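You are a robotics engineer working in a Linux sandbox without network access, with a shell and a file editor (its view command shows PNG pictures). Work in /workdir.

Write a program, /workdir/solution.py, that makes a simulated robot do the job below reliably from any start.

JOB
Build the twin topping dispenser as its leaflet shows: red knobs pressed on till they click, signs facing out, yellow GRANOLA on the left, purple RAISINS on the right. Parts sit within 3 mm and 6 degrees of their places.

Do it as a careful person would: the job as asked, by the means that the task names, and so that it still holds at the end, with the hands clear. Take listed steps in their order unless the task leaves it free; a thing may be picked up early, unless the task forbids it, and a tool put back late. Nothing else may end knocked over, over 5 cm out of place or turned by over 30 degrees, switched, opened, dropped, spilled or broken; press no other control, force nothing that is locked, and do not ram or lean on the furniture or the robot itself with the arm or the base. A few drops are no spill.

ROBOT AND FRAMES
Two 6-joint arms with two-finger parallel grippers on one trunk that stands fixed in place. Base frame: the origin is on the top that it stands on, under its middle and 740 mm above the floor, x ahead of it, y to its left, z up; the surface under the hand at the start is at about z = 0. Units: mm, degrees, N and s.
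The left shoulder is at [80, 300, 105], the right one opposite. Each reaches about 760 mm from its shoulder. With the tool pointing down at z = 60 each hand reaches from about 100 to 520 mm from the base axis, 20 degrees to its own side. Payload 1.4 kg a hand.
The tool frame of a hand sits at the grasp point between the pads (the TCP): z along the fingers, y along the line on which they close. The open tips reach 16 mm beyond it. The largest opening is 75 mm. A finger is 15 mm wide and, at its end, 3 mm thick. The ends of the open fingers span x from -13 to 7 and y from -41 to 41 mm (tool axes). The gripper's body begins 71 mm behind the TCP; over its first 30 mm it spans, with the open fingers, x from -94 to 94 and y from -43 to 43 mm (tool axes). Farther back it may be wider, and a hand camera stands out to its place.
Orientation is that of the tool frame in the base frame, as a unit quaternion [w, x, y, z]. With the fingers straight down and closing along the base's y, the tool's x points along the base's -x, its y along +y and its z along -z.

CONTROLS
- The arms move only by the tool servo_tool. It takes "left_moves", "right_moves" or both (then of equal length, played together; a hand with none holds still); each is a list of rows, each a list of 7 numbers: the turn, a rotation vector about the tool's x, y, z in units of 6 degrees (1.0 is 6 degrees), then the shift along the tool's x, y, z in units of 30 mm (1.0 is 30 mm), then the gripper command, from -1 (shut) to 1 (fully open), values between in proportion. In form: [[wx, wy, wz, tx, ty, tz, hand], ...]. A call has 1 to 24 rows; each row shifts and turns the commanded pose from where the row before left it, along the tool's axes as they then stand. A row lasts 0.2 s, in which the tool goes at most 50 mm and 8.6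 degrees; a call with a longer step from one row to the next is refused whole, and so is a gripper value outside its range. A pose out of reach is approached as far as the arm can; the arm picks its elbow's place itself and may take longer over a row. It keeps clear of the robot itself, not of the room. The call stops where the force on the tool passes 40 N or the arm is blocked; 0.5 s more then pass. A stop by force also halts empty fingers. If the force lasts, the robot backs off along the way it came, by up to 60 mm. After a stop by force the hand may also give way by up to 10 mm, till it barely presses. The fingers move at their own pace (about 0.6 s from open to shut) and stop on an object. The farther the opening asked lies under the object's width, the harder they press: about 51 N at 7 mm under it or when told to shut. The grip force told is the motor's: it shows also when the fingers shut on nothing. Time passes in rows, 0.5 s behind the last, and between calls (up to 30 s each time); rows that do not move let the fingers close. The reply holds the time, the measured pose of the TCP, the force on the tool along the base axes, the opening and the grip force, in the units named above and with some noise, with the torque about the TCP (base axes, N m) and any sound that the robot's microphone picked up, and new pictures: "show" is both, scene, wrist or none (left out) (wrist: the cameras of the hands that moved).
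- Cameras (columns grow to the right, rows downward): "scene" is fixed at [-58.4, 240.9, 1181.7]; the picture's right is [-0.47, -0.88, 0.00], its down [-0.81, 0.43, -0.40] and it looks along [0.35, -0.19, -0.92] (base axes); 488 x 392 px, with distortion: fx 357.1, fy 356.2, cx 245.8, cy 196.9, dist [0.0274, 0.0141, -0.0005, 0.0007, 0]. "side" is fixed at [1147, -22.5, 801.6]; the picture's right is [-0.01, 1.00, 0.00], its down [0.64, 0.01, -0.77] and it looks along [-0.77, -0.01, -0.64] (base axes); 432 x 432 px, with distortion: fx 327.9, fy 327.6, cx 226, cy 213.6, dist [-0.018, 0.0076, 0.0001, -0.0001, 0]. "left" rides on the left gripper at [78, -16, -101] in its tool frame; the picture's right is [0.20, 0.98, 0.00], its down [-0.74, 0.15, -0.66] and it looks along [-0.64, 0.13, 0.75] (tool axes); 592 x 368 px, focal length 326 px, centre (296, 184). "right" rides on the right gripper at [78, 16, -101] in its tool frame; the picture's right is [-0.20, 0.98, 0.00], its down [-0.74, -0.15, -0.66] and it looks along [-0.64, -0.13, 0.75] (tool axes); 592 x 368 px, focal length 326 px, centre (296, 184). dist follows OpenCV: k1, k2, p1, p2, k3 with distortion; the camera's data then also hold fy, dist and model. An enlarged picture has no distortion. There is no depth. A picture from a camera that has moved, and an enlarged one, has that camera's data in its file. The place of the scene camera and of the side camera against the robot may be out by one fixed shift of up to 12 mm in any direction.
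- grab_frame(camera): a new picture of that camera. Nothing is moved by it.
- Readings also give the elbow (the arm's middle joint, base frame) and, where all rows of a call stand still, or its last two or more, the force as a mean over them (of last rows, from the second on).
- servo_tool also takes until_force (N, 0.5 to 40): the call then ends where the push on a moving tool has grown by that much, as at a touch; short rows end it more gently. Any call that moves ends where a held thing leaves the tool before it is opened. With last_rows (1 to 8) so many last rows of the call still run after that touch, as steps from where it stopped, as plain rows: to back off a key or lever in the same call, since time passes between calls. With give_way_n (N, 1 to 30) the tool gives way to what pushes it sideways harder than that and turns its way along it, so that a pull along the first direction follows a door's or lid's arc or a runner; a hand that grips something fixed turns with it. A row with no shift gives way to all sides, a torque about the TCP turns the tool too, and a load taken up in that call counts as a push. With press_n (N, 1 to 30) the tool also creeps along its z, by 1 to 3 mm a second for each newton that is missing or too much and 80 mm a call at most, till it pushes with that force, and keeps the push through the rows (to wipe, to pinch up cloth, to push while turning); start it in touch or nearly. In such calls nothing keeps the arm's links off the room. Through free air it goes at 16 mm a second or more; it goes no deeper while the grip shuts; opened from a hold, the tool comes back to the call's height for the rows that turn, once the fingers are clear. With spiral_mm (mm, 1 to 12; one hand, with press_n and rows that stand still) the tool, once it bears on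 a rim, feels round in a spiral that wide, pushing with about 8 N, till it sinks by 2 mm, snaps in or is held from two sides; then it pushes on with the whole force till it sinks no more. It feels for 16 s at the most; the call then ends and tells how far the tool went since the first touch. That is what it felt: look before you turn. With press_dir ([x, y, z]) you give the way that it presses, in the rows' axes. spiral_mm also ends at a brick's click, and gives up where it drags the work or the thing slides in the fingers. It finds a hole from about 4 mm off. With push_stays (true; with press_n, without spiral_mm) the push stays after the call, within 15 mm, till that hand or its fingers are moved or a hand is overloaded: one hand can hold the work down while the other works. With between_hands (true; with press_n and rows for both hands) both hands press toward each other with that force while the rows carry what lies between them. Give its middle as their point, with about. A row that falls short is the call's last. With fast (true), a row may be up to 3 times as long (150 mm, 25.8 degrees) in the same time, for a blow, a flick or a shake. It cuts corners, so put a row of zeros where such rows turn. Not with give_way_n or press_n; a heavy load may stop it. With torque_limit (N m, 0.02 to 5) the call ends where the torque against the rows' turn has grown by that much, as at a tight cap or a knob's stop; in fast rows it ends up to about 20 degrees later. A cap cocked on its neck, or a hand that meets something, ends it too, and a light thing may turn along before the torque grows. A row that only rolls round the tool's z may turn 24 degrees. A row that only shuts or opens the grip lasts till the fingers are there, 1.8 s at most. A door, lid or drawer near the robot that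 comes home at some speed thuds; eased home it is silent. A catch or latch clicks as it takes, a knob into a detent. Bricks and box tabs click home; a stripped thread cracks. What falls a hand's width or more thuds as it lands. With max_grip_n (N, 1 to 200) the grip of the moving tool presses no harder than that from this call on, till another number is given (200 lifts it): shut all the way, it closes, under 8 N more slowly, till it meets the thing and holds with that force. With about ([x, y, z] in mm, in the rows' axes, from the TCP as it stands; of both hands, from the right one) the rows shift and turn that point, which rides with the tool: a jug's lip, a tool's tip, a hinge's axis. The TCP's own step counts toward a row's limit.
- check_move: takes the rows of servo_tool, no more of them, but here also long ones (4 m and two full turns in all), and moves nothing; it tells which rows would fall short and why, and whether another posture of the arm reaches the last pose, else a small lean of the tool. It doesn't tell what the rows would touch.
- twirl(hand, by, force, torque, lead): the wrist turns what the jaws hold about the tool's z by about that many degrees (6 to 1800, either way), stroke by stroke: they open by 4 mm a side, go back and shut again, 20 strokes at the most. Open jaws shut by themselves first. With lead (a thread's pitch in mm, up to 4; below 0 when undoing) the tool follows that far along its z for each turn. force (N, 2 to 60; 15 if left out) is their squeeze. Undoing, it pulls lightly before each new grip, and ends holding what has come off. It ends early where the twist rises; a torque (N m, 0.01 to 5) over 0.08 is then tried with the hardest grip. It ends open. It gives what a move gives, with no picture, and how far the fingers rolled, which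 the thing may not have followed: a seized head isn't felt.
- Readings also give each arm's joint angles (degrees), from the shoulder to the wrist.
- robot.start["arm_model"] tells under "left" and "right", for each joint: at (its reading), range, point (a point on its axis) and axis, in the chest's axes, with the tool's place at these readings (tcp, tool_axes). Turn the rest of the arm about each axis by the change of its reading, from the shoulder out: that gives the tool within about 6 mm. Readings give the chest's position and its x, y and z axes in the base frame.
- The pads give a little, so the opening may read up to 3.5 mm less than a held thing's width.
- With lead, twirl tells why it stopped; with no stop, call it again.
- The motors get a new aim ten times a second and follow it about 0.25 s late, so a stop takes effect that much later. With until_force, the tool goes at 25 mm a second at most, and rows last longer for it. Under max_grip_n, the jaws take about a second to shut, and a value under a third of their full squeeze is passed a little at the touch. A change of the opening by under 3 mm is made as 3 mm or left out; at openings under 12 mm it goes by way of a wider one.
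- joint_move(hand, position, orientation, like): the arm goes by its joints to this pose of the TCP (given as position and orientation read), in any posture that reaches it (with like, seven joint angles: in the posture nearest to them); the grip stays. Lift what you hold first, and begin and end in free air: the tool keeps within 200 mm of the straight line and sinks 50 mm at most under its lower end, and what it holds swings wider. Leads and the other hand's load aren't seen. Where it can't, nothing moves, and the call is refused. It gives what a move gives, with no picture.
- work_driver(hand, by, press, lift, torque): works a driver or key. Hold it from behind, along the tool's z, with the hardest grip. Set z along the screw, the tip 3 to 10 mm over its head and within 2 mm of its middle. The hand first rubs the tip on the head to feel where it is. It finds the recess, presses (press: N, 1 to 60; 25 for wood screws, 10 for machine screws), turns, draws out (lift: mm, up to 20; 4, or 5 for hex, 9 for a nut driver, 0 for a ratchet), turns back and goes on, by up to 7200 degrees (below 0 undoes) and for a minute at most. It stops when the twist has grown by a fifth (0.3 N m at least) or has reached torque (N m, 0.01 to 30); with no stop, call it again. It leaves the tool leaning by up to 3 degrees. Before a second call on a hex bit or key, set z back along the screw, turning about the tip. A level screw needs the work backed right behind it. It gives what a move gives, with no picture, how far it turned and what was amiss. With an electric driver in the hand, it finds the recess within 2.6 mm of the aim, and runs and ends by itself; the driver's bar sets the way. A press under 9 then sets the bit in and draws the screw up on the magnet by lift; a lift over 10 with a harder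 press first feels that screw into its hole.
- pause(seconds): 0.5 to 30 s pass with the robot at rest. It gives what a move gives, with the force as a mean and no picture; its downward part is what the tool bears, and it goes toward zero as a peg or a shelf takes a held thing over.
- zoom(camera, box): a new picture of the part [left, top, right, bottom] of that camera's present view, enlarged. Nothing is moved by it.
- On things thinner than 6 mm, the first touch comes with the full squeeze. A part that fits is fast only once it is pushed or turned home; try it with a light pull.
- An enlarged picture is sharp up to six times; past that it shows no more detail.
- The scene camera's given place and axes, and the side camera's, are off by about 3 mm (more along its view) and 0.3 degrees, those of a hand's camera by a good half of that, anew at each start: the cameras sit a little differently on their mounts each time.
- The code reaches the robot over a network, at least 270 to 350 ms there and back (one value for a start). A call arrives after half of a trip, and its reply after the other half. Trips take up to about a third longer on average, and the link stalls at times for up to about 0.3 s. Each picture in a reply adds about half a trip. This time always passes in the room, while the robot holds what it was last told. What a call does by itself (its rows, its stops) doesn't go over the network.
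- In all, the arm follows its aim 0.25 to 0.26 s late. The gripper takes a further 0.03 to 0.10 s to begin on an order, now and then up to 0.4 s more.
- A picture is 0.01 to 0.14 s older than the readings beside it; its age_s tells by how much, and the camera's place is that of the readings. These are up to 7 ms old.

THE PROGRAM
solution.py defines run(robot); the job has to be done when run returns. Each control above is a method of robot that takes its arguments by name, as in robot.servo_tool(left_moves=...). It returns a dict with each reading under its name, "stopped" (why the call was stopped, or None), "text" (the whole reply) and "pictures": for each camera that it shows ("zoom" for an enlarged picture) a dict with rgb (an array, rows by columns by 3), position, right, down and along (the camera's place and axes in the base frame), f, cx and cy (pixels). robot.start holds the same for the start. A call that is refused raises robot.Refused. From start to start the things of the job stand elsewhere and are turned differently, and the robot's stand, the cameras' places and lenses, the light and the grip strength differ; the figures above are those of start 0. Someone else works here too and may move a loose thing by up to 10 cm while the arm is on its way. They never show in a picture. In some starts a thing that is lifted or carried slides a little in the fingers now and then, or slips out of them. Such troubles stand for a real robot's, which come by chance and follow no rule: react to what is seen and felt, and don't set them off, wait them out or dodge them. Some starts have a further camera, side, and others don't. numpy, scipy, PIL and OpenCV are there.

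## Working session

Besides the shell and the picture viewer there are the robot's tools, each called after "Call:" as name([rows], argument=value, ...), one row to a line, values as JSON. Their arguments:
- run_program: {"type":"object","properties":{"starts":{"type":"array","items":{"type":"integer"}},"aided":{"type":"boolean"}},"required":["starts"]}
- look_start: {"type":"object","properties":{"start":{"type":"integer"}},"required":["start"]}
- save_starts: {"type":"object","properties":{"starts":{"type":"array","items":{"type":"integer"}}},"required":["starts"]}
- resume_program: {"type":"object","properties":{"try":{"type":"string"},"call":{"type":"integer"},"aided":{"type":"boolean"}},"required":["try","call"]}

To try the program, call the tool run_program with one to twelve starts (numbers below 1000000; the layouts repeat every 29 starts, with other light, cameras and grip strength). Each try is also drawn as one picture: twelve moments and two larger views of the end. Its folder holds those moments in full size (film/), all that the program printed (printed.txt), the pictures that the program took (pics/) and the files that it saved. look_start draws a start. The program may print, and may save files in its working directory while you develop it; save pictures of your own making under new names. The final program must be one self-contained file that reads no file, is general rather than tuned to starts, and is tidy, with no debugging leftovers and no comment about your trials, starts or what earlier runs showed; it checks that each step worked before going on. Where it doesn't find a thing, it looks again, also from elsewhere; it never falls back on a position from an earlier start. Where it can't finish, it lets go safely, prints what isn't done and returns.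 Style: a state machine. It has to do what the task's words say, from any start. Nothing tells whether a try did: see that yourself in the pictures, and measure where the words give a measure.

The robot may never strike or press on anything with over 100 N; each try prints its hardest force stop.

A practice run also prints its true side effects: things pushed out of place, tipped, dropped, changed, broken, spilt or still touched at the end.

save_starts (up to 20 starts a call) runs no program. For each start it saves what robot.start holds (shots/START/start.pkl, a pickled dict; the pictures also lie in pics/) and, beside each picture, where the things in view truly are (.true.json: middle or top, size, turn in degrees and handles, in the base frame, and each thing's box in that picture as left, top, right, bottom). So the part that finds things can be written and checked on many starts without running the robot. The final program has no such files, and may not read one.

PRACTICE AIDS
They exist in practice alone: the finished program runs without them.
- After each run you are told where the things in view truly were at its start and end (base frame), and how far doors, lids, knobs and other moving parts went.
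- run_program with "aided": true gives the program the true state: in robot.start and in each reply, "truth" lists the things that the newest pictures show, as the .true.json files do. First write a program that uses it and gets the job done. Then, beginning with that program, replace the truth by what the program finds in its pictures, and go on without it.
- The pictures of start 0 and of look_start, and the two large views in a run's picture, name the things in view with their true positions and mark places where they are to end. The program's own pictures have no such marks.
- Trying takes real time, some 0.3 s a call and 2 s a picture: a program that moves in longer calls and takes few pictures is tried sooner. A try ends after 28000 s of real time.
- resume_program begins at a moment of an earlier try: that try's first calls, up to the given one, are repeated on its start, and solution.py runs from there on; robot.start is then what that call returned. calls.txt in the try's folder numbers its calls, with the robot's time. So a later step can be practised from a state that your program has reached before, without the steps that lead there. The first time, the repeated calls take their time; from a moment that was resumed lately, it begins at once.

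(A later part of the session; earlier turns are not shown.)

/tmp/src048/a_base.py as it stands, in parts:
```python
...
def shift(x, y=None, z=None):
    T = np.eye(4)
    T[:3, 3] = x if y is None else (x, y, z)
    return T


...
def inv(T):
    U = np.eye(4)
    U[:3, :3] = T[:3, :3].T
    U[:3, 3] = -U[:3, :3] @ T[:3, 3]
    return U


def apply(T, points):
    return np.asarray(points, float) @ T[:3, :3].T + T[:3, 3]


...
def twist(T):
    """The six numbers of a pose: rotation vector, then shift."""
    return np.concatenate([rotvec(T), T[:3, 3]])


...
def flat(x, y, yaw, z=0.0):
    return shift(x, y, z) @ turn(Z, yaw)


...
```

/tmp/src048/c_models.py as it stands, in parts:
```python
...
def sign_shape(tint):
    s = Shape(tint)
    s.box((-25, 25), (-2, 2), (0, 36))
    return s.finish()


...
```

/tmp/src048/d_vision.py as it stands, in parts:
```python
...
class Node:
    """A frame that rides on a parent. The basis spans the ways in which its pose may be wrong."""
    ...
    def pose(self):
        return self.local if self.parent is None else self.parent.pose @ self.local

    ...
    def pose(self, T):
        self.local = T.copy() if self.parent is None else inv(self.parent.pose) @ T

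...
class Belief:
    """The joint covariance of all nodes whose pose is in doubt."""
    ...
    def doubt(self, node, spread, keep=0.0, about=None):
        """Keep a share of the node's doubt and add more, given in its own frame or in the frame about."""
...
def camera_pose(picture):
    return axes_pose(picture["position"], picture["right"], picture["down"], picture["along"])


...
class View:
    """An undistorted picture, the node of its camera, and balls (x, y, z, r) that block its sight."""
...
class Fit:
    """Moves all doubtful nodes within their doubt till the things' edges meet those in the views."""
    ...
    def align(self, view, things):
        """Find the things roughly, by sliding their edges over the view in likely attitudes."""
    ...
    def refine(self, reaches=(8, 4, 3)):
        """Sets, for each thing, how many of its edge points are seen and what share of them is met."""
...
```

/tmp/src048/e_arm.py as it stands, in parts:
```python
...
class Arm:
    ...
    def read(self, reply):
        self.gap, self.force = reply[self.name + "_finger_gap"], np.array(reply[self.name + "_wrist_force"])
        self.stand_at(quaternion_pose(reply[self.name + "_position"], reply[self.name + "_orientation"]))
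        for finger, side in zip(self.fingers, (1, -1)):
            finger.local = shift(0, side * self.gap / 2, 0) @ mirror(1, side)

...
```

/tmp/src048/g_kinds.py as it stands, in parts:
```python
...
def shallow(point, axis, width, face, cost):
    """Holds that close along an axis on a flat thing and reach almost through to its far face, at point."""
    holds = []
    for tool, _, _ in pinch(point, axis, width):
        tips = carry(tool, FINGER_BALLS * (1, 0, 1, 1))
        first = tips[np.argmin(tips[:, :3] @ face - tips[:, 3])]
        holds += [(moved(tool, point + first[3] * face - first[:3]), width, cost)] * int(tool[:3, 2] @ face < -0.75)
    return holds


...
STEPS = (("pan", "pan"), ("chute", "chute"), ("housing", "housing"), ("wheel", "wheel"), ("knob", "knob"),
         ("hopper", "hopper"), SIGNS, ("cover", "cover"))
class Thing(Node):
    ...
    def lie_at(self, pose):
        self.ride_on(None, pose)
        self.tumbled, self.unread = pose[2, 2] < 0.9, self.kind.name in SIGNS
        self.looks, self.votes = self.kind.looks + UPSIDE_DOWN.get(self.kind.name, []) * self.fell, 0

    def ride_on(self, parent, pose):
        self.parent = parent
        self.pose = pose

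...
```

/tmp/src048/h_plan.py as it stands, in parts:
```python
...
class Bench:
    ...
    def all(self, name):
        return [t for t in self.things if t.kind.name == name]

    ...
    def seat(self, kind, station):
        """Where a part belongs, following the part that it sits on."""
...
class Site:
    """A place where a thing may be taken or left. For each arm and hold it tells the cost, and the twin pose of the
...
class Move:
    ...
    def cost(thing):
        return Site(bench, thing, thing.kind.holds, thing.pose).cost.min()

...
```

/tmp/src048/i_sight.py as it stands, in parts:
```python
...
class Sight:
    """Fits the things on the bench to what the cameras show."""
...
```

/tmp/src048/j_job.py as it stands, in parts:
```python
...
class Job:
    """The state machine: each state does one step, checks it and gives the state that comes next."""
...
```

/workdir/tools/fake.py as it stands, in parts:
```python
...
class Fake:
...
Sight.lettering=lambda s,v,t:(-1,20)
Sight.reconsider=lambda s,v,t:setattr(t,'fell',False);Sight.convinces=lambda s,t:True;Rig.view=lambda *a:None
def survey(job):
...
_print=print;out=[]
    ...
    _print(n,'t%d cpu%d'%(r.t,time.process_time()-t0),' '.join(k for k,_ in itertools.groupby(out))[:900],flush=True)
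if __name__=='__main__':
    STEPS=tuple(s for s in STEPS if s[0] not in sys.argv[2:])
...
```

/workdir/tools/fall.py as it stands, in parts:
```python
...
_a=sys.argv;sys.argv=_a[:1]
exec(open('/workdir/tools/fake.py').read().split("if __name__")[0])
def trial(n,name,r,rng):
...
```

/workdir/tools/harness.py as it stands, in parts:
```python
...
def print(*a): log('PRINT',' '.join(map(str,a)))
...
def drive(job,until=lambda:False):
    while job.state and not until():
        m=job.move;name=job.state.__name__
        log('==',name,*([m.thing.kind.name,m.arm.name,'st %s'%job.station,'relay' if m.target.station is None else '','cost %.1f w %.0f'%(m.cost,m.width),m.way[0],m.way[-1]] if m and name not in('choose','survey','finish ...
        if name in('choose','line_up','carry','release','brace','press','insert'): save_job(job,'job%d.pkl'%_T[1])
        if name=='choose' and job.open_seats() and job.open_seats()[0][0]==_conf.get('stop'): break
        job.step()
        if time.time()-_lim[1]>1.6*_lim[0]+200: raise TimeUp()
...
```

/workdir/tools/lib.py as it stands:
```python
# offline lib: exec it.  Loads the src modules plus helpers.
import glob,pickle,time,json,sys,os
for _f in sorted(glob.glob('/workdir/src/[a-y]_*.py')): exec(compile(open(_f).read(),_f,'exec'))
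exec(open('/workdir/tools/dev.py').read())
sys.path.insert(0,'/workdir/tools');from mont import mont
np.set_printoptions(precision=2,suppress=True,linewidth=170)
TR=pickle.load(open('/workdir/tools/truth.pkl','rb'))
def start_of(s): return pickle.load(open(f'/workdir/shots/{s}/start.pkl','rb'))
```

```bash
cd /workdir; cat > /tmp/pnp.py <<'E'
exec(open('/workdir/tools/lib.py').read())
import json
sh=sign_shape('purple')
def load(f):
    d=json.load(open(f+'.json'));d['rgb']=cv2.imread(f+'.png')[...,::-1].copy()
    for k in('position','right','down','along'): d[k]=np.array(d[k])
    return d,View(d,Node(camera_pose(d)),np.array([[0,0,-900,1.]]))
def fit(f,corners,face):
    d,v=load(f)
    obj=np.array([(25,2*face,0),(-25,2*face,0),(-25,2*face,36),(25,2*face,36)],float)*(-face,1,1)
    K=np.array([[d['f'],0,d['cx']],[0,d['f'],d['cy']],[0,0,1]])
    ok,rs,ts,e=cv2.solvePnPGeneric(obj,np.array(corners,float),K,None,flags=cv2.SOLVEPNP_SQPNP)
    T=np.eye(4);T[:3,:3]=cv2.Rodrigues(rs[0])[0];T[:3,3]=ts[0].ravel()
    P=v.camera.pose@T
    for _ in range(3):
        b,n=Belief(),Node(P,shape=sh);b.doubt(n,(9,9,9,7,7,7),about=shift(apply(P,sh.middle)))
        F=Fit(b,[v],[n],[]);F.align(v,[n]);F.refine();P=n.pose
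    print(f[-22:],'support %.2f'%F.support[n],'pos',P[:3,3].round(1),'y',P[:3,1].round(3),'z',P[:3,2].round(3))
    return P
for run,a,b in(('147',[(244,105),(347,86),(360,146),(243,169)],[(220,12),(329,0),(338,57),(246,78)]),('146',[(245,111),(344,93),(358,145),(240,166)],[(230,19),(335,1),(338,68),(249,88)])):
    A=fit(f'runs/048_start{run}/pics/830_right',a,-1);B=fit(f'runs/048_start{run}/pics/835_right',b,1)
    up=B[:3,1]
    print(' tilt (neg=face down) read',np.degrees(np.arcsin(-A[2,1])).round(1),'by lying',np.degrees(np.arcsin(-A[:3,1]@up)).round(1),'roll',np.degrees(np.arcsin(A[:3,0]@up)).round(1),'height',((A-B)[:3,3]@up+2).round(1),'moved',(inv(A)@B)[:3,3].round(1))
E
python /tmp/pnp.py
```

```text
tart147/pics/830_right support 0.74 pos [ 307.7 -596.9   23.7] y [ 0.69 -0.72 -0.  ] z [-0.01 -0.01  1.  ]
tart147/pics/835_right support 0.85 pos [ 280.2 -570.1    5.4] y [-0.01  0.    1.  ] z [ 0.7  -0.71  0.01]
 tilt (neg=face down) read 0.2 by lying 0.4 roll -0.7 height 20.1 moved [  1.8 -38.3 -18.4]
tart146/pics/830_right support 0.84 pos [ 299.  -554.7   24.2] y [ 0.72 -0.67  0.16] z [-0.13  0.1   0.99]
tart146/pics/835_right support 0.83 pos [ 267.7 -525.2    2.9] y [-0.01  0.01  1.  ] z [ 0.73 -0.69  0.02]
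 tilt (neg=face down) read -9.4 by lying -8.3 roll -0.6 height 22.4 moved [ -0.  -45.9 -14. ]
```

```bash
cd /workdir; for f in runs/0[34]*/log.txt; do grep -A14 -E "== set_down (raisins|granola)" $f | grep -E "== set_down|isn't|== approach|== grasp" | sed "s|^|${f:5:13} |" | cut -c1-110; done | head -70; (sed -i 's/tool\[:3, 2\] @ face < -0.75/tool[:3, 2] @ face < -0.7/' src/g_kinds.py; sed -i 's/Sight.convinces=lambda s,t:True/Sight.convinces=lambda s,*t:True/; s/Sight.reconsider=lambda s,v,t:/Sight.reconsider=lambda s,t,v:/' tools/fall.py tools/fake.py; timeout 200 python tools/fall.py raisins:1 5 > /tmp/f1.txt 2>&1 & timeout 200 python tools/fall.py raisins:2 5 > /tmp/f2.txt 2>&1; wait; cat /tmp/f1.txt /tmp/f2.txt)
```

```text
030_start0/lo  979.9 c656 == set_down raisins right st 1 relay cost 15.4 w 4 [ 0.0  0.0 20.0] [0.0 0.0 0.0] cp
030_start0/lo  988.7 c666 == approach raisins right st 1  cost 3.0 w 50 [ 0.0  0.0 50.0] [ 0.0  0.0 21.0] cpu 
030_start12/l  814.9 c621 == set_down granola left st 0 relay cost 16.4 w 4 [ 0.0  0.0 20.0] [0.0 0.0 0.0] cpu
030_start12/l  821.7 c629 == approach granola left st 0  cost 4.3 w 50 [ 0.0  0.0 50.0] [ 0.0  0.0 21.0] cpu 5
030_start12/l  833.3 c634 == grasp granola left st 0  cost 4.3 w 50 [ 0.0  0.0 50.0] [ 0.0  0.0 21.0] cpu 59
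030_start20/l  732.2 c478 == set_down granola right st 0 relay cost 14.5 w 4 [ 0.0  0.0 20.0] [0.0 0.0 0.0] cp
030_start20/l  739.6 c487 == approach granola left st 0  cost 2.5 w 50 [ 0.0  0.0 50.0] [ 0.0  0.0 21.0] cpu 6
030_start9/lo  747.8 c441 == set_down granola right st 0 relay cost 15.3 w 4 [ 0.0  0.0 20.0] [0.0 0.0 0.0] cp
030_start9/lo  755.6 c450 == approach granola right st 0  cost 3.1 w 50 [ 0.0  0.0 50.0] [ 0.0  0.0 21.0] cpu 
030_start9/lo  768.4 c455 == grasp granola right st 0  cost 3.1 w 50 [ 0.0  0.0 50.0] [ 0.0  0.0 21.0] cpu 72
030_start9/lo  996.0 c605 == set_down raisins right st 1 relay cost 15.3 w 4 [ 0.0  0.0 20.0] [0.0 0.0 0.0] cp
030_start9/lo 1005.0 c615 == approach raisins right st 1  cost 3.0 w 50 [ 0.0  0.0 50.0] [ 0.0  0.0 21.0] cpu 
031_start33/l 1259.5 c798 == set_down granola right st 0 relay cost 10.5 w 4 [ 0.0  0.0 20.0] [0.0 0.0 0.0] cp
031_start33/l 1267.4 c808 == approach granola right st 0  cost 2.2 w 50 [  0.0 -11.0  42.0] [ 0.0  0.2 20.0] c
031_start33/l 1278.4 c812 == grasp granola right st 0  cost 2.2 w 50 [  0.0 -11.0  42.0] [ 0.0  0.2 20.0] cpu 
031_start33/l 1348.4 c865 == set_down raisins right st 1 relay cost 10.5 w 4 [ 0.0  0.0 20.0] [0.0 0.0 0.0] cp
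031_start33/l 1356.3 c875 == approach raisins right st 1  cost 2.3 w 50 [  0.0 -11.0  42.0] [ 0.0  0.2 20.0] c
031_start33/l 1365.8 c879 == grasp raisins right st 1  cost 2.3 w 50 [  0.0 -11.0  42.0] [ 0.0  0.2 20.0] cpu 
031_start46/l 1632.2 c1022 == set_down granola right st 0 relay cost 11.8 w 4 [ 0.0  0.0 20.0] [0.0 0.0 0.0] c
031_start46/l 1638.9 c1030 == approach granola right st 0  cost 3.6 w 50 [  0.0 -11.0  42.0] [ 0.0  0.2 20.0] 
031_start46/l 1651.1 c1034 == grasp granola right st 0  cost 3.6 w 50 [  0.0 -11.0  42.0] [ 0.0  0.2 20.0] cpu
031_start46/l 1751.7 c1107 == set_down raisins right st 1 relay cost 11.1 w 50 [ 0.0  0.0 20.0] [0.0 0.0 0.0] 
031_start46/l 1758.9 c1115 == approach raisins left st 1  cost 3.1 w 50 [  0.0 -11.0  42.0] [ 0.0  0.2 20.0] c
031_start49/l 1178.3 c772 == set_down granola left st 0 relay cost 10.5 w 4 [ 0.0  0.0 20.0] [0.0 0.0 0.0] cpu
031_start49/l 1187.1 c782 == approach granola left st 0  cost 2.2 w 50 [  0.0 -11.0  42.0] [ 0.0  0.2 20.0] cp
031_start49/l 1197.0 c786 == grasp granola left st 0  cost 2.2 w 50 [  0.0 -11.0  42.0] [ 0.0  0.2 20.0] cpu 8
032_start36/l  507.8 c315 == set_down granola left st None relay cost 0.0 w 4 [ 0.0  0.0 20.0] [0.0 0.0 0.0] c
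032_start36/l  519.1 c326 == approach hopper left st 0  cost 2.3 w 2 [ 0.0  0.0 34.0] [0.0 0.0 0.0] cpu 49
035_start33/l 1227.0 c781 == set_down granola right st 0 relay cost 10.5 w 4 [ 0.0  0.0 20.0] [0.0 0.0 0.0] cp
035_start33/l 1234.5 c790 == approach granola right st 0  cost 2.3 w 50 [  0.0 -11.0  42.0] [ 0.0  0.6 20.0] c
035_start33/l 1246.1 c794 == grasp granola right st 0  cost 2.3 w 50 [  0.0 -11.0  42.0] [ 0.0  0.6 20.0] cpu 
035_start33/l 1420.2 c957 == set_down raisins right st 1 relay cost 10.4 w 4 [ 0.0  0.0 20.0] [0.0 0.0 0.0] cp
035_start33/l 1426.5 c965 == approach raisins right st 1  cost 2.2 w 50 [  0.0 -11.0  42.0] [ 0.0  0.6 20.0] c
035_start33/l 1436.2 c969 == grasp raisins right st 1  cost 2.2 w 50 [  0.0 -11.0  42.0] [ 0.0  0.6 20.0] cpu 
035_start38/l 1179.5 c695 == set_down granola right st None relay cost 0.1 w 5 [ 0.0  0.0 20.0] [0.0 0.0 0.0] 
035_start38/l 1186.2 c703 == approach hopper left st 0 relay cost 9.8 w 2 [ 0.0  0.0 20.0] [0.0 0.0 0.0] cpu 1
035_start38/l 1572.2 c945 == set_down raisins right st 1 relay cost 10.8 w 4 [ 0.0  0.0 20.0] [0.0 0.0 0.0] cp
035_start38/l 1579.8 c954 == approach raisins right st 1  cost 2.7 w 50 [  0.0 -11.0  42.0] [ 0.0  0.6 20.0] c
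035_start38/l 1589.4 c958 == grasp raisins right st 1  cost 2.7 w 50 [  0.0 -11.0  42.0] [ 0.0  0.6 20.0] cpu 
035_start41/l 1669.7 c981 == set_down granola left st 0 relay cost 10.1 w 4 [ 0.0  0.0 20.0] [0.0 0.0 0.0] cpu
035_start41/l 1677.6 c991 == approach granola right st 0  cost 1.9 w 50 [  0.0 -11.0  42.0] [ 0.0  0.6 20.0] c
035_start46/l 1398.0 c844 == set_down granola right st 0 relay cost 11.9 w 4 [ 0.0  0.0 20.0] [0.0 0.0 0.0] cp
035_start46/l 1404.0 c851 == approach granola right st 0  cost 3.7 w 50 [  0.0 -11.0  42.0] [ 0.0  0.6 20.0] c
035_start46/l 1417.3 c856 == grasp granola right st 0  cost 3.7 w 50 [  0.0 -11.0  42.0] [ 0.0  0.6 20.0] cpu 
035_start46/l 1504.7 c908 == set_down raisins right st 1 relay cost 11.2 w 50 [ 0.0  0.0 20.0] [0.0 0.0 0.0] c
035_start46/l 1511.6 c916 == approach raisins left st 1  cost 3.1 w 50 [  0.0 -11.0  42.0] [ 0.0  0.6 20.0] cp
035_start54/l 1088.7 c725 == set_down granola left st 0 relay cost 11.0 w 5 [ 0.0  0.0 20.0] [0.0 0.0 0.0] cpu
035_start54/l 1095.4 c733 == approach granola right st 0  cost 3.0 w 4 [  0.0 -11.0  42.0] [ 0.0  0.6 20.0] cp
035_start59/l 1280.0 c829 == set_down granola right st None relay cost 0.0 w 4 [ 0.0  0.0 20.0] [0.0 0.0 0.0] 
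035_start59/l 1328.1 c858 == set_down raisins right st None relay cost 0.0 w 4 [ 0.0  0.0 20.0] [0.0 0.0 0.0] 
035_start59/l 1337.0 c868 == approach hopper right st 0 relay cost 7.6 w 2 [ 0.0  0.0 20.0] [0.0 0.0 0.0] cpu 
036_start32/l 1773.1 c979 == set_down raisins left st 1 relay cost 11.0 w 50 [ 0.0  0.0 20.0] [0.0 0.0 0.0] cp
036_start32/l 1781.8 c989 == approach raisins left st 1  cost 2.9 w 50 [  0.0 -11.0  42.0] [ 0.0  0.6 20.0] cp
036_start32/l 1789.7 c992 == grasp raisins left st 1  cost 2.9 w 50 [  0.0 -11.0  42.0] [ 0.0  0.6 20.0] cpu 4
036_start32/l 1872.3 c1045 == set_down granola left st 0 relay cost 12.1 w 4 [ 0.0  0.0 20.0] [0.0 0.0 0.0] cp
036_start32/l 1881.6 c1055 == approach granola right st 0  cost 3.4 w 50 [  0.0 -11.0  42.0] [ 0.0  0.6 20.0] 
036_start34/l 1176.2 c764 == set_down raisins right st 1 relay cost 10.8 w 5 [ 0.0  0.0 20.0] [0.0 0.0 0.0] cp
036_start34/l 1181.8 c771 == approach raisins left st 1  cost 2.8 w 4 [  0.0 -11.0  42.0] [ 0.0  0.6 20.0] cpu
036_start35/l 1317.9 c779 == set_down raisins right st 1 relay cost 10.2 w 50 [ 0.0  0.0 20.0] [0.0 0.0 0.0] c
036_start35/l 1326.8 c789 == approach raisins right st 1  cost 2.1 w 50 [  0.0 -11.0  42.0] [ 0.0  0.6 20.0] c
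036_start35/l 1333.1 c792 == grasp raisins right st 1  cost 2.1 w 50 [  0.0 -11.0  42.0] [ 0.0  0.6 20.0] cpu 
036_start44/l 1081.8 c684 == set_down granola right st 0 relay cost 10.4 w 5 [ 0.0  0.0 20.0] [0.0 0.0 0.0] cp
036_start44/l 1089.5 c692 == approach granola left st 0  cost 2.7 w 50 [  0.0 -11.0  42.0] [ 0.0  0.6 20.0] cp
036_start51/l 1509.7 c962 == set_down raisins left st 1 relay cost 11.5 w 5 [ 0.0  0.0 20.0] [0.0 0.0 0.0] cpu
036_start51/l 1515.6 c969 == approach raisins left st 1  cost 3.1 w 50 [  0.0 -11.0  42.0] [ 0.0  0.6 20.0] cp
036_start51/l 1528.6 c973 == grasp raisins left st 1  cost 3.1 w 50 [  0.0 -11.0  42.0] [ 0.0  0.6 20.0] cpu 2
036_start51/l 1627.6 c1029 == set_down granola left st 0 relay cost 11.9 w 4 [ 0.0  0.0 20.0] [0.0 0.0 0.0] cp
036_start51/l 1634.0 c1037 == approach granola left st 0  cost 3.3 w 50 [  0.0 -11.0  42.0] [ 0.0  0.6 20.0] c
036_start88/l 1433.2 c983 == set_down granola right st None relay cost 0.0 w 4 [ 0.0  0.0 20.0] [0.0 0.0 0.0] 
036_start88/l 1440.3 c992 == approach raisins right st None relay cost 0.1 w 50 [ 0.0  0.0 20.0] [0.0 0.0 0.0]
raisins 1 X(13:455,44) X(14:528,263) 2 2 2 cpu 149
raisins 2 4 1 X(27:477,-162) X(28:453,-115) X(6:480,-242) cpu 90
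```

```bash
cd /workdir; cat >> /tmp/pnp.py <<'E'
for run,a in(('147',[(244,105),(347,86),(360,146),(243,169)]),('146',[(245,111),(344,93),(358,145),(240,166)])):
    for n in ((822,826) if run=='147' else (824,827)): fit(f'runs/048_start{run}/pics/{n}_right',a,-1)
    C=[load(f'runs/048_start{run}/pics/{n}_right')[1].camera.pose for n in(830,835)]
    print(twist(inv(C[0])@C[1]))
E
python /tmp/pnp.py | tail -6
cat > /tmp/lie.py <<'E'
import sys
_a=sys.argv;sys.argv=_a[:1]
exec(open('/workdir/tools/fake.py').read().split("if __name__")[0])
Sight.far_views=lambda *a:[]
def setup(n,name='raisins'):
    R=Fake(n);job=R.job=Job(R);job.n=n;job.sight.views=[None];out.clear();job.step();job.step();b=job.bench
    for step in STEPS:
        if name in step:
            k=step.index(name)
            o=[t for t in b.all(step[1-k]) if t.station is None][0];o.ride_on(b.stand,b.seat(o.kind,1-k));o.station=1-k;o.unread=False
            break
        for k,nm in enumerate(step):
            t=[t for t in b.all(nm) if t.station is None][0];t.ride_on(b.stand,b.seat(t.kind,k));t.station=k
    return job,b,b.all(name)[0]
def go(n,x,y,yaw,r):
    job,b,t=setup(n);t.lie_at(flat(x,y,yaw)@t.kind.rests[r]);t.unread=False;t.relays=1;t0=time.process_time()
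    _print(n,x,y,yaw,'face','down' if t.pose[2,1]>0 else 'up','take',Site(b,t,t.kind.holds,t.pose).cost.min(1))
    for _ in range(150):
        if t.station is not None or job.mishaps>0: break
        nm=job.state.__name__;m=job.move
        if nm in('set_down','release'): _print('  ',nm,m.arm.name,'%.1f'%m.cost,'w',m.width,'toolz',m.hold[:3,2],'at',m.target.pose[:3,3],'up',m.target.pose[2,:3],'daring',b.daring)
        job.step()
    _print('  ->',t.station,'cpu %.0f'%(time.process_time()-t0),flush=True)
if len(_a)>1:
    for c in eval(_a[1]): go(*c)
E
(python /tmp/lie.py "[(2,280,-570,-135,1),(2,280,-570,-135,2),(13,455,44,30,1)]" > /tmp/f1.txt 2>&1 & python /tmp/lie.py "[(1,267,-525,-135,1),(1,267,-525,-135,2),(14,300,0,30,2)]" > /tmp/f2.txt 2>&1; wait; cat /tmp/f1.txt /tmp/f2.txt)
```

```text
tart147/pics/822_right support 0.63 pos [ 496.4 -221.9   22.5] y [ 1.    0.01 -0.09] z [ 0.09 -0.03  0.99]
tart147/pics/826_right support 0.75 pos [ 347.6 -646.2  127.5] y [ 0.67 -0.7   0.26] z [-0.18  0.19  0.97]
[-0.01  0.45 -0.37 -1.35  4.42 -9.18]
tart146/pics/824_right support 0.74 pos [ 522.5 -333.6   25. ] y [1.   0.02 0.02] z [-0.02 -0.01  1.  ]
tart146/pics/827_right support 0.84 pos [ 402.2 -539.5   70.4] y [ 0.84 -0.48  0.24] z [-0.2   0.12  0.97]
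[ 8.99 -2.62 -1.17  6.97 23.51 -0.43]
2 280 -570 -135 face down take [inf inf]
   set_down right 0.0 w 23.9 toolz [ 0.  0. -1.] at [160. -80.   0.] up [0. 0. 1.] daring 0
   set_down right 27.1 w 50.5 toolz [-0.   -0.71 -0.71] at [220.  60.   0.] up [0. 0. 1.] daring 0
   set_down left 35.9 w 50.5 toolz [-0.    0.16 -0.99] at [420. 140.   0.] up [0. 0. 1.] daring 0
   release right 2.0 w 50.5 toolz [ 0.    0.59 -0.81] at [ 272.82 -265.3   194.86] up [0.   0.07 1.  ] daring 0
  -> 1 cpu 41
2 280 -570 -135 face up take [inf 1.5]
   set_down right 29.5 w 50.5 toolz [0.   0.81 0.59] at [ 160. -100.    2.] up [ 0. -1.  0.] daring 0
   set_down left 18.9 w 50.5 toolz [-0.    0.71 -0.71] at [280.  80.   0.] up [0. 0. 1.] daring 0
   release right 2.0 w 50.5 toolz [ 0.    0.59 -0.81] at [ 272.82 -265.3   194.86] up [0.   0.07 1.  ] daring 0
  -> 1 cpu 36
13 455 44 30 face down take [inf inf]
  -> None cpu 1
1 267 -525 -135 face down take [inf 1.5]
   set_down right 54.5 w 50.5 toolz [-0.   -0.99  0.16] at [ 300. -100.    2.] up [0. 1. 0.] daring 0
   set_down right 48.7 w 50.5 toolz [-0.   -0.71 -0.71] at [ 300. -500.    0.] up [0. 0. 1.] daring 0
   set_down right 35.1 w 4.5 toolz [ 0.  0. -1.] at [ 300. -100.    0.] up [0. 0. 1.] daring 0
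   release left 11.5 w 50.5 toolz [ 0.    0.81 -0.59] at [ 225.81 -289.03  194.86] up [0.   0.07 1.  ] daring 0
  -> 1 cpu 46
1 267 -525 -135 face up take [inf 1.5]
   set_down right 16.6 w 50.5 toolz [0. 1. 0.] at [200.   0.   2.] up [ 0. -1.  0.] daring 0
   release left 1.7 w 50.5 toolz [0.   0.99 0.16] at [ 225.81 -289.03  194.86] up [0.   0.07 1.  ] daring 0
  -> 1 cpu 23
14 300 0 30 face up take [1.5  1.89]
   set_down left 42.7 w 50.5 toolz [0. 1. 0.] at [ 120. -100.    2.] up [ 0. -1.  0.] daring 0
   set_down left 35.6 w 50.5 toolz [-0.    0.71 -0.71] at [420.  40.   0.] up [0. 0. 1.] daring 0
   set_down right 22.8 w 50.5 toolz [ 0.    0.31 -0.95] at [140. -60.   0.] up [0. 0. 1.] daring 0
   release left 2.7 w 50.5 toolz [-0.   -0.71 -0.71] at [374.17 293.56 194.86] up [0.   0.07 1.  ] daring 0
  -> 1 cpu 46
```

```bash
cd /workdir; cat tools/harness.py; cat tools/x7.py | head -30; for r in 038 039 040 041 042 043 044 045 046 047 048; do echo $r $(ls -d runs/${r}_* | wc -l) $(stat -c %y runs/${r}_*/calls.txt | sort | cut -c12-16 | tr '\n' ' ') sim $(for f in runs/${r}_*/calls.txt; do tail -1 $f | cut -d' ' -f2 | cut -d. -f1; done | tr '\n' ' '); done; for f in runs/0[34]*/log.txt; do grep -A14 -E "== set_down (raisins|granola).* w (49|50|51|52) " $f | grep -E "== set_down|isn't" | sed "s|^|${f:5:13} |" | cut -c1-100; done
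```

```text
# ---- development harness: logging, overlays, state pickles, resume
import io,os,sys,traceback
_LOG=open('log.txt','w',buffering=1);_T=[0.,0]
def log(*a): _LOG.write('%6.1f c%d '%tuple(_T)+' '.join(x if isinstance(x,str) else np.array2string(np.asarray(x,float),precision=1,suppress_small=True,floatmode='fixed') for x in a)+'\n')
_print=print
def print(*a): log('PRINT',' '.join(map(str,a)))
_call=Rig.call
class TimeUp(BaseException): pass
_reply=[None];_truth=[]
_lim=[1800.,time.time(),None]
def _call2(s,control,**k):
    if _lim[2] is None: _lim[2]=_T[0] if _T[0] else s.robot.start['t']
    if _T[0]-_lim[2]>_lim[0] or time.time()-_lim[1]>1.6*_lim[0]+200: raise TimeUp()
    r=_call(s,control,**k);_T[0]=r.get('t',_T[0]);_T[1]+=1;_reply[0]=r
    if r.get('truth'): _truth.append(r['truth']);del _truth[:-60]
    if r.get('stopped'): log('STOP',r['stopped'])
    if control=='servo_tool' and 'out of reach' in r['text'] or control=='check_move' and 'fall short: row' in r['text']: log('TEXT',' | '.join(l for l in r['text'].split('\n') if 'reach' in l or 'short' in l)[:400])
    for w in('heard','slid','slip'):
        for l in r['text'].split('\n'):
            if w in l and not l.startswith('stopped'): log('HEARD',l[:200]);break
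    if control=='servo_tool':
        for h,a in s.arms.items():
            if h+'_moves' in k: _last[h]=len(k[h+'_moves'])
    return r
_last={};Rig.call=_call2
def _lag(a):
    g=a.reading_at(a.goal);return np.r_[rotvec(g@inv(a.reading)),g[:3,3]-a.reading[:3,3]]
_moves=[];_play=Rig.play
def _play2(s,paths,**k):
    q0={a:a.q for a in paths};r=_play(s,paths,**k)
    for a,p in paths.items(): _moves.append((a.name,len(p),q0[a],a.goal,a.q,inverse(inv(a.shoulder)@a.aim),a.heading,a.trim,_lag(a),a.stray(),a.load is not None,_job[0].state.__name__ if _job[0] else ''))
    for a,p in paths.items(): log('   mv',a.name[0],'n%d'%len(p),'lag',_lag(a),'F',a.force,'gap %.1f'%a.gap)
    return r
Rig.play=_play2
_study=Sight.study;_n=[0];_job=[None]
def _study2(s,views,suspect=None):
    names=_keep(s,views,suspect)
    t0=time.process_time();L=suspect.local if suspect else None
    fit,ch=_study(s,views,suspect)
    if ch is not None: log("  CHANGE",twist(ch))
    log('  look%d'%_n[0],'+'.join(names[id(v.camera)][:2] for v in views),'%.1fs'%(time.process_time()-t0),*(['d',twist(inv(L)@suspect.local),'*%d/%.2f'%(fit.seen[suspect],fit.support[suspect])] if suspect else []),' '.join('%s %d/%.2f'%(t.kind.name[:3],fit.seen[t],fit.support[t]) for t in fit.things if fit.seen[t]>25 and t is not suspect and (fit.support[t]<.36 or t.kind.name=='stand')))
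    return fit,ch
Sight.study=_study2
_pan=Rig.panorama
def _pan2(s,*a):
    v=_pan(s,*a)
    if not os.path.exists('pano.pkl') and _T[1]<30: pickle.dump(dict(pic=png(dict(rgb=v.rgb,f=v.f,cx=v.centre[0]+.5,cy=v.centre[1]+.5)),start=dict(s.robot.start),q={h:a.q for h,a in s.arms.items()}),open('pano.pkl','wb'))
    return v
Rig.panorama=_pan2
_note=Job.note
def _note2(s,e):
    if not isinstance(e,Setback): log('CRASH',traceback.format_exc()[-900:]);_conf['crashes']=_conf.get('crashes',0)+1
    if _conf.get('crashes',0)>2: raise TimeUp()
    _note(s,e)
Job.note=_note2
_miss=Job.miss
def _miss2(s,o):
    m=_miss(s,o);t=s.move.thing;P=t.kind.twin(s.place(o),t.pose);R=s.bench.stand.pose[:3,:3]
    log('  miss',o,'%.2f'%m,np.r_[rotvec(t.pose@inv(P))@R,(t.pose-P)[:3,3]@R],true_rel(s,t) if _truth else '');return m
Job.miss=_miss2
def true_of(thing,back=4,within=40):
    for ts in _truth[::-1][:back]:
        c=[t for t in ts if TRUE_KIND.get(t['name'])==thing.kind.name and norm(t['centre']-thing.middle)<within]
        if c: return min(c,key=lambda t:norm(t['centre']-thing.middle))
def true_rel(job,thing):
    b=job.bench.base_of(thing.kind,job.station) or job.bench.stand;t,B=true_of(thing),true_of(b,20)
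    if not t or not B: return 'T?'
    R=job.bench.stand.pose[:3,:3];d=((t['centre']-np.array(B['centre']))-(thing.middle-b.middle))@R
    return 'Terr %s tilt %s/%s yaw %.0f/%.0f'%(d.round(1),t['tilt'],B['tilt'],wrap(t['yaw']-yaw_of(thing.pose),90),wrap(B['yaw']-yaw_of(b.pose),90))
def true_seat(job,thing):
    t,S=true_of(thing),true_of(job.bench.stand,20)
    if not t or not S: return 'TRUE ?'
    T=flat(*S['centre'][:2],S['yaw']);N=T@shift(STATIONS[job.station if thing.station is None else thing.station],0,0)@thing.kind.seat
    return 'TRUE %s yaw %.0f tilt %.0f'%(((t['centre']-apply(N,thing.shape.middle))@T[:3,:3]).round(1),wrap(t['yaw']-S['yaw'],90),t['tilt'])
_judge=Job.judge
def _judge2(s,thing):
    S=s.bench.seat(thing.kind,thing.station);log('PRINT',thing.kind.name,'%d:'%thing.station,twist(inv(S)@thing.kind.twin(thing.pose,S)),true_seat(s,thing) if _truth else '')
    return _judge(s,thing)
Job.judge=_judge2
_accept=Sight.accept
def _accept2(s,fit):
    new=[t for t in fit.things if not t.proven and fit.seen[t]>10]
    if new: log('  proof',' '.join('%s%s %d/%.2f'%(t.kind.name[:3],'' if not _truth or t.kind.name in('rack','leaflet') or true_of(t,60,15) else '?',fit.seen[t],fit.support[t]) for t in new))
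    return _accept(s,fit)
Sight.accept=_accept2
_add=Sight.add
def _add2(s,kind,pose):
    _add(s,kind,pose);t=s.bench.things[-1];log('  ADD',kind.name,t.middle,'%.2f'%_worth.get(pose.tobytes(),0),'' if not _truth or kind.name in('rack','leaflet','knob') or true_of(t,60,25) else 'PHANTOM?')
Sight.add=_add2
_au=Sight.audit
def _au2(s,v,t):
    p=t.pose;_au(s,v,t)
    if apart(p,t.pose)[1]>45 or apart(p,t.pose)[0]>45: log('PRINT TURNED',t.kind.name,t.middle,t.votes-t.votes[0])
Sight.audit=_au2
_fs=Sight.follow_stand
def _fs2(s,fit):
    p=[t.pose for t in s.bench.all('stand')];r=_fs(s,fit)
    if r is not fit: log('  FOLLOW','%.2f>%.2f'%(fit.support[s.bench.stand],r.support[s.bench.stand]),apart(p[0],s.bench.stand.pose))
    return r
Sight.follow_stand=_fs2
_cc=Sight.cross_check
def _cc2(s,v,t):
    p=t.middle;r=_cc(s,v,t)
    if r: log('  CROSS',t.kind.name,t.middle-p)
    return r
Sight.cross_check=_cc2
_rate=Sight.rate;_worth={}
def _rate2(s,*a):
    m=_rate(s,*a);_worth[m.pose.tobytes()]=m.worth
    _rated.append((m,len(a)>5));del _rated[:-60]
    return m
Sight.rate=_rate2;_rated=[]
def _keep(s,views,suspect):
    _n[0]+=1;names={id(c):n for n,c in s.rig.cameras.items()}
    data=[(names[id(v.camera)],cv2.imencode('.jpg',v.rgb,[1,97,cv2.IMWRITE_JPEG_SAMPLING_FACTOR,cv2.IMWRITE_JPEG_SAMPLING_FACTOR_444])[1],v.f,v.centre+.5) for v in views]
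    _job[0].looked=(data,suspect);save_job(_job[0],'look%03d.pkl'%_n[0]);_job[0].looked=None
    return names
def _tr(t):
    c=true_of(t,6,60);return 'TRUE %s yaw %s tilt %s'%(c['centre'],c['yaw'],c['tilt']) if c else 'TRUE?'
_propped=Sight.propped
def _propped2(s,views,kind,poses,but=None):
    _keep(s,views,but);t0=time.process_time();r=_propped(s,views,kind,poses,but)
    log('  PROPPED look%d'%_n[0],kind.name,'%.1fs'%(time.process_time()-t0),*['%.2f/%.0f %s'%(w,e,apply(p,kind.shape.middle).round()) for w,e,p in sorted(r,key=lambda x:-x[1])[:3]]);return r
Sight.propped=_propped2
_recon=Sight.reconsider
def _recon2(s,t,arm):
    del _rated[:];_recon(s,t,arm)
    log('  RECON',t.kind.name,t.middle,'yaw %.0f tilt %.0f'%(yaw_of(t.pose),np.degrees(np.arccos(np.clip(t.pose[2,2],-1,1)))),'flat %.0f'%max(m.weight for m,f in _rated if not f),_tr(t))
Sight.reconsider=_recon2
_conv=Sight.convinces
def _conv2(s,t,f):
    del _rated[:];r=_conv(s,t,f);log('  CONVINCES',t.kind.name,str(r),'%.2f'%_rated[-1][0].worth if _rated else 'edges');return r
Sight.convinces=_conv2
_forget=Sight.forget
def _forget2(s,t): log('  FORGET',t.kind.name,t.middle);_forget(s,t)
Sight.forget=_forget2
_letter=Sight.lettering
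def _letter2(s,view,sign):
    r=_letter(s,view,sign);t=true_of(sign)
    log('  LETTER',str(r),'yaw %.0f true %s'%(yaw_of(sign.pose),t and t['yaw']));return r
Sight.lettering=_letter2
def save_job(job,path):
    class P(pickle.Pickler):
        def persistent_id(s,o):
            if o is job.rig.robot: return 'robot'
            if isinstance(o,Site): return 'N' if path.startswith('look') else None
            if isinstance(o,Kind): return 'K'+o.name
            if isinstance(o,Shape): return 'S'+next((n for n,k in job.bench.kinds.items() if k.shape is o),'')
            if isinstance(o,type) and o.__name__ in globals() and globals()[o.__name__] is o: return 'C'+o.__name__
            if o is job.bench.chart.distances: return 'N'
            if o is job.bench.chart.cells:
                if _chart[0] is not o: _chart[:]=o,os.path.abspath('chart%d.npz'%_T[1]);np.savez_compressed(_chart[1],cells=o)
                return 'H'+_chart[1]
    job.sight.views,vs=[],job.sight.views;job.sight.overview,ov=None,job.sight.overview
    old=job.state;job.state=old.__name__ if old else None;tr=job.__dict__.pop('trouble',None)
    with open(path,'wb') as f: P(f).dump(job.__dict__ and (job,_T[1]))
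    job.state=old;job.trouble=tr;job.sight.views=vs;job.sight.overview=ov
_chart=[None,None];_KF=[]
def load_job(robot,path):
    if not _KF: _KF.extend((make_kinds(),finger_shape(),guarded_shape()))
    K,F=_KF[:2];ch=[]
    class U(pickle.Unpickler):
        def persistent_load(s,i):
            if i=='robot': return robot
            if i=='N': return None
            if i[0]=='H': ch.append(i[1:]);return None
            return K[i[1:]] if i[0]=='K' else globals()[i[1:]] if i[0]=='C' else K[i[1:]].shape if i[1:] else F
    job,n=U(open(path,'rb')).load();job.state=getattr(job,job.state) if job.state else None;_T[1]=n
    for k,v in dict(tugs=0,weight=0,presses=0,misreads=0,hold=None,mishaps=0,fumbles=0,blind_spots=[],reviews=0,snaps=np.inf).items(): job.__dict__.setdefault(k,v)
    job.rig.__dict__.setdefault('snaps',0);job.sight.views=[];job.sight.overview=None;job.sight.__dict__.setdefault('phantoms',[])
    for t in job.bench.things+job.bench.lost: t.__dict__.setdefault('proven',True);t.__dict__.setdefault('votes',0);t.__dict__.setdefault('handled',True);t.__dict__.setdefault('looks',t.kind.looks);t.__dict__.setdefault('fell',False);t.__dict__.setdefault('tumbled',False);t.__dict__.setdefault('stuck',False);t.__dict__.setdefault('fast',False);t.__dict__.setdefault('passed',False);t.__dict__.setdefault('unread',t.kind.name in SIGNS)
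    for a in job.rig.arms.values(): a.__dict__.setdefault('adrift',False);a.guarded=_KF[2]
    job.bench.__dict__.setdefault('daring',0)
    if not isinstance(job.bench.chart,Chart): job.bench.chart=Chart(job.rig.cameras['scene'])
    if ch:
        z=np.load(ch[0]);c=job.bench.chart
        if 'cells' in z: c.cells=z['cells'];_chart[:]=c.cells,ch[0]
        else:
            v=View(dict(rgb=np.zeros((8,8,3),np.uint8),f=float(z['f']),cx=z['c'][0]+.5,cy=z['c'][1]+.5),job.rig.cameras['scene'])
            grid=np.dstack([np.moveaxis(np.indices(c.SIZE),0,-1)*c.CELL+c.LOW,np.zeros(c.SIZE)]);c.cells=cv2.remap(np.uint8(np.where(z['d']>0,1,2)),np.float32(v.project(grid)[0]),None,cv2.INTER_NEAREST,borderValue=2)
            for a in job.rig.arms.values(): a.trim=np.zeros(6)
        c.measure()
    return job
def _reduce(self,protocol): return _new,(type(self),),self.__dict__
def _new(c): return c.__new__(c)
def report(job):
    b=job.bench
    if not b.all('stand'): return
    for t in b.things:
        if t.station is not None:
            N=b.stand.pose@shift(STATIONS[t.station],0,0)@t.kind.seat;P=t.kind.twin(t.pose,N)
            log('END',t.kind.name,str(t.station),(P[:3,3]-N[:3,3])@b.stand.pose[:3,:3],'%.1f'%apart(P,N)[1])
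def drive(job,until=lambda:False):
    while job.state and not until():
        m=job.move;name=job.state.__name__
        log('==',name,*([m.thing.kind.name,m.arm.name,'st %s'%job.station,'relay' if m.target.station is None else '','cost %.1f w %.0f'%(m.cost,m.width),m.way[0],m.way[-1]] if m and name not in('choose','survey','finish','search','read_signs','review','confirm') else []),'cpu %.0f'%time.process_time())
        if name in('choose','line_up','carry','release','brace','press','insert'): save_job(job,'job%d.pkl'%_T[1])
        if name=='choose' and job.open_seats() and job.open_seats()[0][0]==_conf.get('stop'): break
        job.step()
        if time.time()-_lim[1]>1.6*_lim[0]+200: raise TimeUp()
def truth(*names):
    for t in _reply[0].get('truth') or []:
        if any(n in t['name'] for n in names): log('TRUTH',t['name'],t['centre'],'yaw %s tilt %s'%(t['yaw'],t['tilt']),*[k+str(v) for k,v in t.items() if k not in('name','centre','yaw','tilt','size','box','foot_top_z')])
def snap(job,name,cam,points=None):
    cv2.imwrite(name+'.png',job.rig.view(cam,points).rgb[...,::-1])
_conf={}
def run(robot):
    _conf.update(eval(open('/workdir/tools/conf.txt').read()));conf=_conf
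    resume=conf.get('resume') if robot.start['t']>0 else None
    if isinstance(resume,list): resume=min(resume,key=lambda p:abs(p[0]-robot.start['t']))[1]
    globals()['STEPS']=tuple(s for s in STEPS if s[0] not in conf.get('skip',()))
    if robot.start.get('truth'): _truth.append(robot.start['truth'])
    job=load_job(robot,resume) if resume else Job(robot)
    _job[0]=job;_lim[:]=conf.get('tmax',1800),time.time(),robot.start['t'];_T[0]=robot.start['t'];_reply[0]=robot.start
    try:
        if 'experiment' in globals(): experiment(job)
        else: drive(job)
    except TimeUp:
        log('TIMEUP');_print('TIMEUP')
    except Exception:
        log('CRASH',traceback.format_exc());_print(traceback.format_exc()[-600:])
    pickle.dump(_moves,open('moves.pkl','wb'));save_job(job,'job_end.pkl');report(job)
    log('RSS %d MB'%(__import__('resource').getrusage(0).ru_maxrss/1024))
    _print('placed',sum(t.station is not None for t in job.bench.things),'cpu %.0f'%time.process_time(),'calls',_T[1])
def experiment(job):
    job.wake(); out=[]; rnd=np.random.default_rng(os.getpid()); t0=time.time()
    att=np.array([a@turn(Y,180-l)@r for l in range(0,100,9) for a in turns(Z,24) for r in turns(Z,24)])
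    for arm in job.arms:
        other=job.other(arm)
        job.rig.move({arm:[outward(arm,HOME)]})
        n=60000
        P=np.c_[rnd.uniform(-60,260,n),SIDE[arm.name]*rnd.uniform(-330,560,n),10+rnd.exponential(70,n)]
        q=arm.solve(moved(att[rnd.integers(len(att),size=n)],P)); q=q[leeway(q)>0.5][:9000]
        keep=[]
        for part in np.array_split(q,60):
            b=arm.balls(part,50.); g=job.bench.body_gaps(arm,b); o=ball_gaps(b,other.balls(other.q,75.)).min(1)
            keep+=list(part[(g>-22)&(g<70)&(o>0)&((b[...,2]-b[...,3]).min(1)>0)&(rnd.random(len(g))<np.where(g<25,1,.4))])
        log('cands',len(keep))
        for p in keep[:550]:
            op=float(rnd.choice([20,50,75]))
            way=np.vstack([resample([arm.goal,lifted(arm.goal,VIA_POSTURES[0],1),lifted(p,VIA_POSTURES[0],1)],np.linspace(0,2,9)[1:]),[lifted(p,VIA_POSTURES[0],s) for s in (.8,.6,.45,.3,.2,.12,.06,.03,0)]])
            try: text=robot_call(job,arm,way,op)
            except Exception as e: text='ERR '+str(e)
            out.append((arm.name,way,op,text,other.q))
        job.rig.move({arm:[outward(arm,ASIDE)]})
        pickle.dump(out,open('body.pkl','wb'))
def robot_call(job,arm,way,op):
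    return job.rig.robot.check_move(**{arm.name+'_moves':rows_through(arm,arm.reading_at(way),op)})['text']
038 8 00:00 00:00 00:00 00:00 00:00 00:00 00:00 00:00 sim 1726 1707 1319 1321 1733 1463 946 1552
039 1 00:00 sim 335
040 8 00:00 00:00 00:00 00:00 00:00 00:00 00:00 00:00 sim 1626 1436 2055 1829 2084 1546 1669 1610
041 8 00:00 00:00 00:00 00:00 00:00 00:00 00:00 00:00 sim 1607 1512 1211 1883 1916 1488 1840 1593
042 8 00:00 00:00 00:00 00:00 00:00 00:00 00:00 00:00 sim 1725 1635 1499 1673 1695 1914 1682 1557
043 10 00:00 00:00 00:00 00:00 00:00 00:00 00:00 00:00 00:00 00:00 sim 1949 1738 1551 1106 1504 1504 1622 1491 1398 2415
044 10 00:00 00:00 00:00 00:00 00:00 00:00 00:00 00:00 00:00 00:00 sim 828 867 739 503 1113 538 914 626 1111 1101
045 10 00:00 00:00 00:00 00:00 00:00 00:00 00:00 00:00 00:00 00:00 sim 1948 1751 1722 1863 1629 1699 1782 1769 1590 1595
046 3 00:00 00:00 00:00 sim 439 340 353
047 10 00:00 00:00 00:00 00:00 00:00 00:00 00:00 00:00 00:00 00:00 sim 1653 1490 2187 1588 2138 2326 1752 1840 1469 1494
048 10 00:00 00:00 00:00 00:00 00:00 00:00 00:00 00:00 00:00 00:00 sim 2352 2123 1389 1477 1454 1571 1507 1520 2334 1994
031_start46/l 1751.7 c1107 == set_down raisins right st 1 relay cost 11.1 w 50 [ 0.0  0.0 20.0] [0.0
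035_start46/l 1504.7 c908 == set_down raisins right st 1 relay cost 11.2 w 50 [ 0.0  0.0 20.0] [0.0 
036_start32/l 1773.1 c979 == set_down raisins left st 1 relay cost 11.0 w 50 [ 0.0  0.0 20.0] [0.0 0
036_start35/l 1317.9 c779 == set_down raisins right st 1 relay cost 10.2 w 50 [ 0.0  0.0 20.0] [0.0 
036_start88/l 1480.0 c1011 == set_down raisins right st None relay cost 0.0 w 50 [ 0.0  0.0 20.0] [0
036_start88/l 1781.8 c1201 == set_down granola right st 0 relay cost 15.0 w 50 [ 0.0  0.0 20.0] [0.0
037_start45/l 1411.6 c851 == set_down granola right st 0 relay cost 9.9 w 50 [ 0.0  0.0 20.0] [0.0 0
037_start47/l 1292.9 c885 == set_down raisins right st 1 relay cost 11.1 w 51 [ 0.0  0.0 20.0] [0.0 
038_start30/l 1230.6 c901 == set_down raisins right st None relay cost 0.0 w 50 [ 0.0  0.0 20.0] [0.
038_start30/l 1538.3 c1077 == set_down granola right st 0 relay cost 14.7 w 50 [ 0.0  0.0 20.0] [0.0
038_start31/l 1273.0 c788 == set_down raisins right st 1 relay cost 10.8 w 50 [ 0.0  0.0 20.0] [0.0 
040_start74/l 1864.8 c1084 == set_down granola right st 0 relay cost 9.7 w 50 [ 0.0  0.0 20.0] [0.0 
040_start77/l 1205.6 c706 == set_down raisins right st 1 relay cost 10.0 w 50 [ 0.0  0.0 20.0] [0.0 
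041_start61/l 1246.5 c797 == set_down raisins left st 1 relay cost 10.7 w 50 [ 0.0  0.0 20.0] [0.0 0
041_start64/l 1242.5 c825 == set_down raisins right st 1 relay cost 9.8 w 50 [ 0.0  0.0 20.0] [0.0 0
041_start75/l 1560.3 c935 == set_down raisins right st 1 relay cost 11.4 w 50 [ 0.0  0.0 20.0] [0.0 
041_start75/l 1663.0 c1009 == set_down granola right st 0 relay cost 11.5 w 50 [ 0.0  0.0 20.0] [0.0
042_start103/ 1472.8 c927 == set_down granola right st 0 relay cost 9.7 w 51 [ 0.0  0.0 20.0] [0.0 0
042_start104/ 1480.3 c869 == set_down raisins right st 1 relay cost 11.1 w 50 [ 0.0  0.0 20.0] [0.0 
042_start105/ 1203.0 c772 == set_down raisins right st 1 relay cost 10.8 w 50 [ 0.0  0.0 20.0] [0.0 
042_start106/ 1507.8 c928 == set_down raisins right st 1 relay cost 10.2 w 50 [ 0.0  0.0 20.0] [0.0 
043_start117/ 1224.6 c677 == set_down raisins right st None relay cost 0.0 w 50 [ 0.0  0.0 20.0] [0.
043_start117/ 1474.9 c804 == set_down granola right st 0 relay cost 14.9 w 50 [ 0.0  0.0 20.0] [0.0 
045_start118/ 1750.0 c897 == set_down raisins right st 1 relay cost 10.1 w 51 [ 0.0  0.0 20.0] [0.0 
045_start119/ 1376.8 c787 == set_down raisins left st 1 relay cost 11.0 w 50 [ 0.0  0.0 20.0] [0.0 0
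045_start122/ 1429.5 c795 == set_down raisins right st 1 relay cost 9.8 w 50 [ 0.0  0.0 20.0] [0.0 0
```

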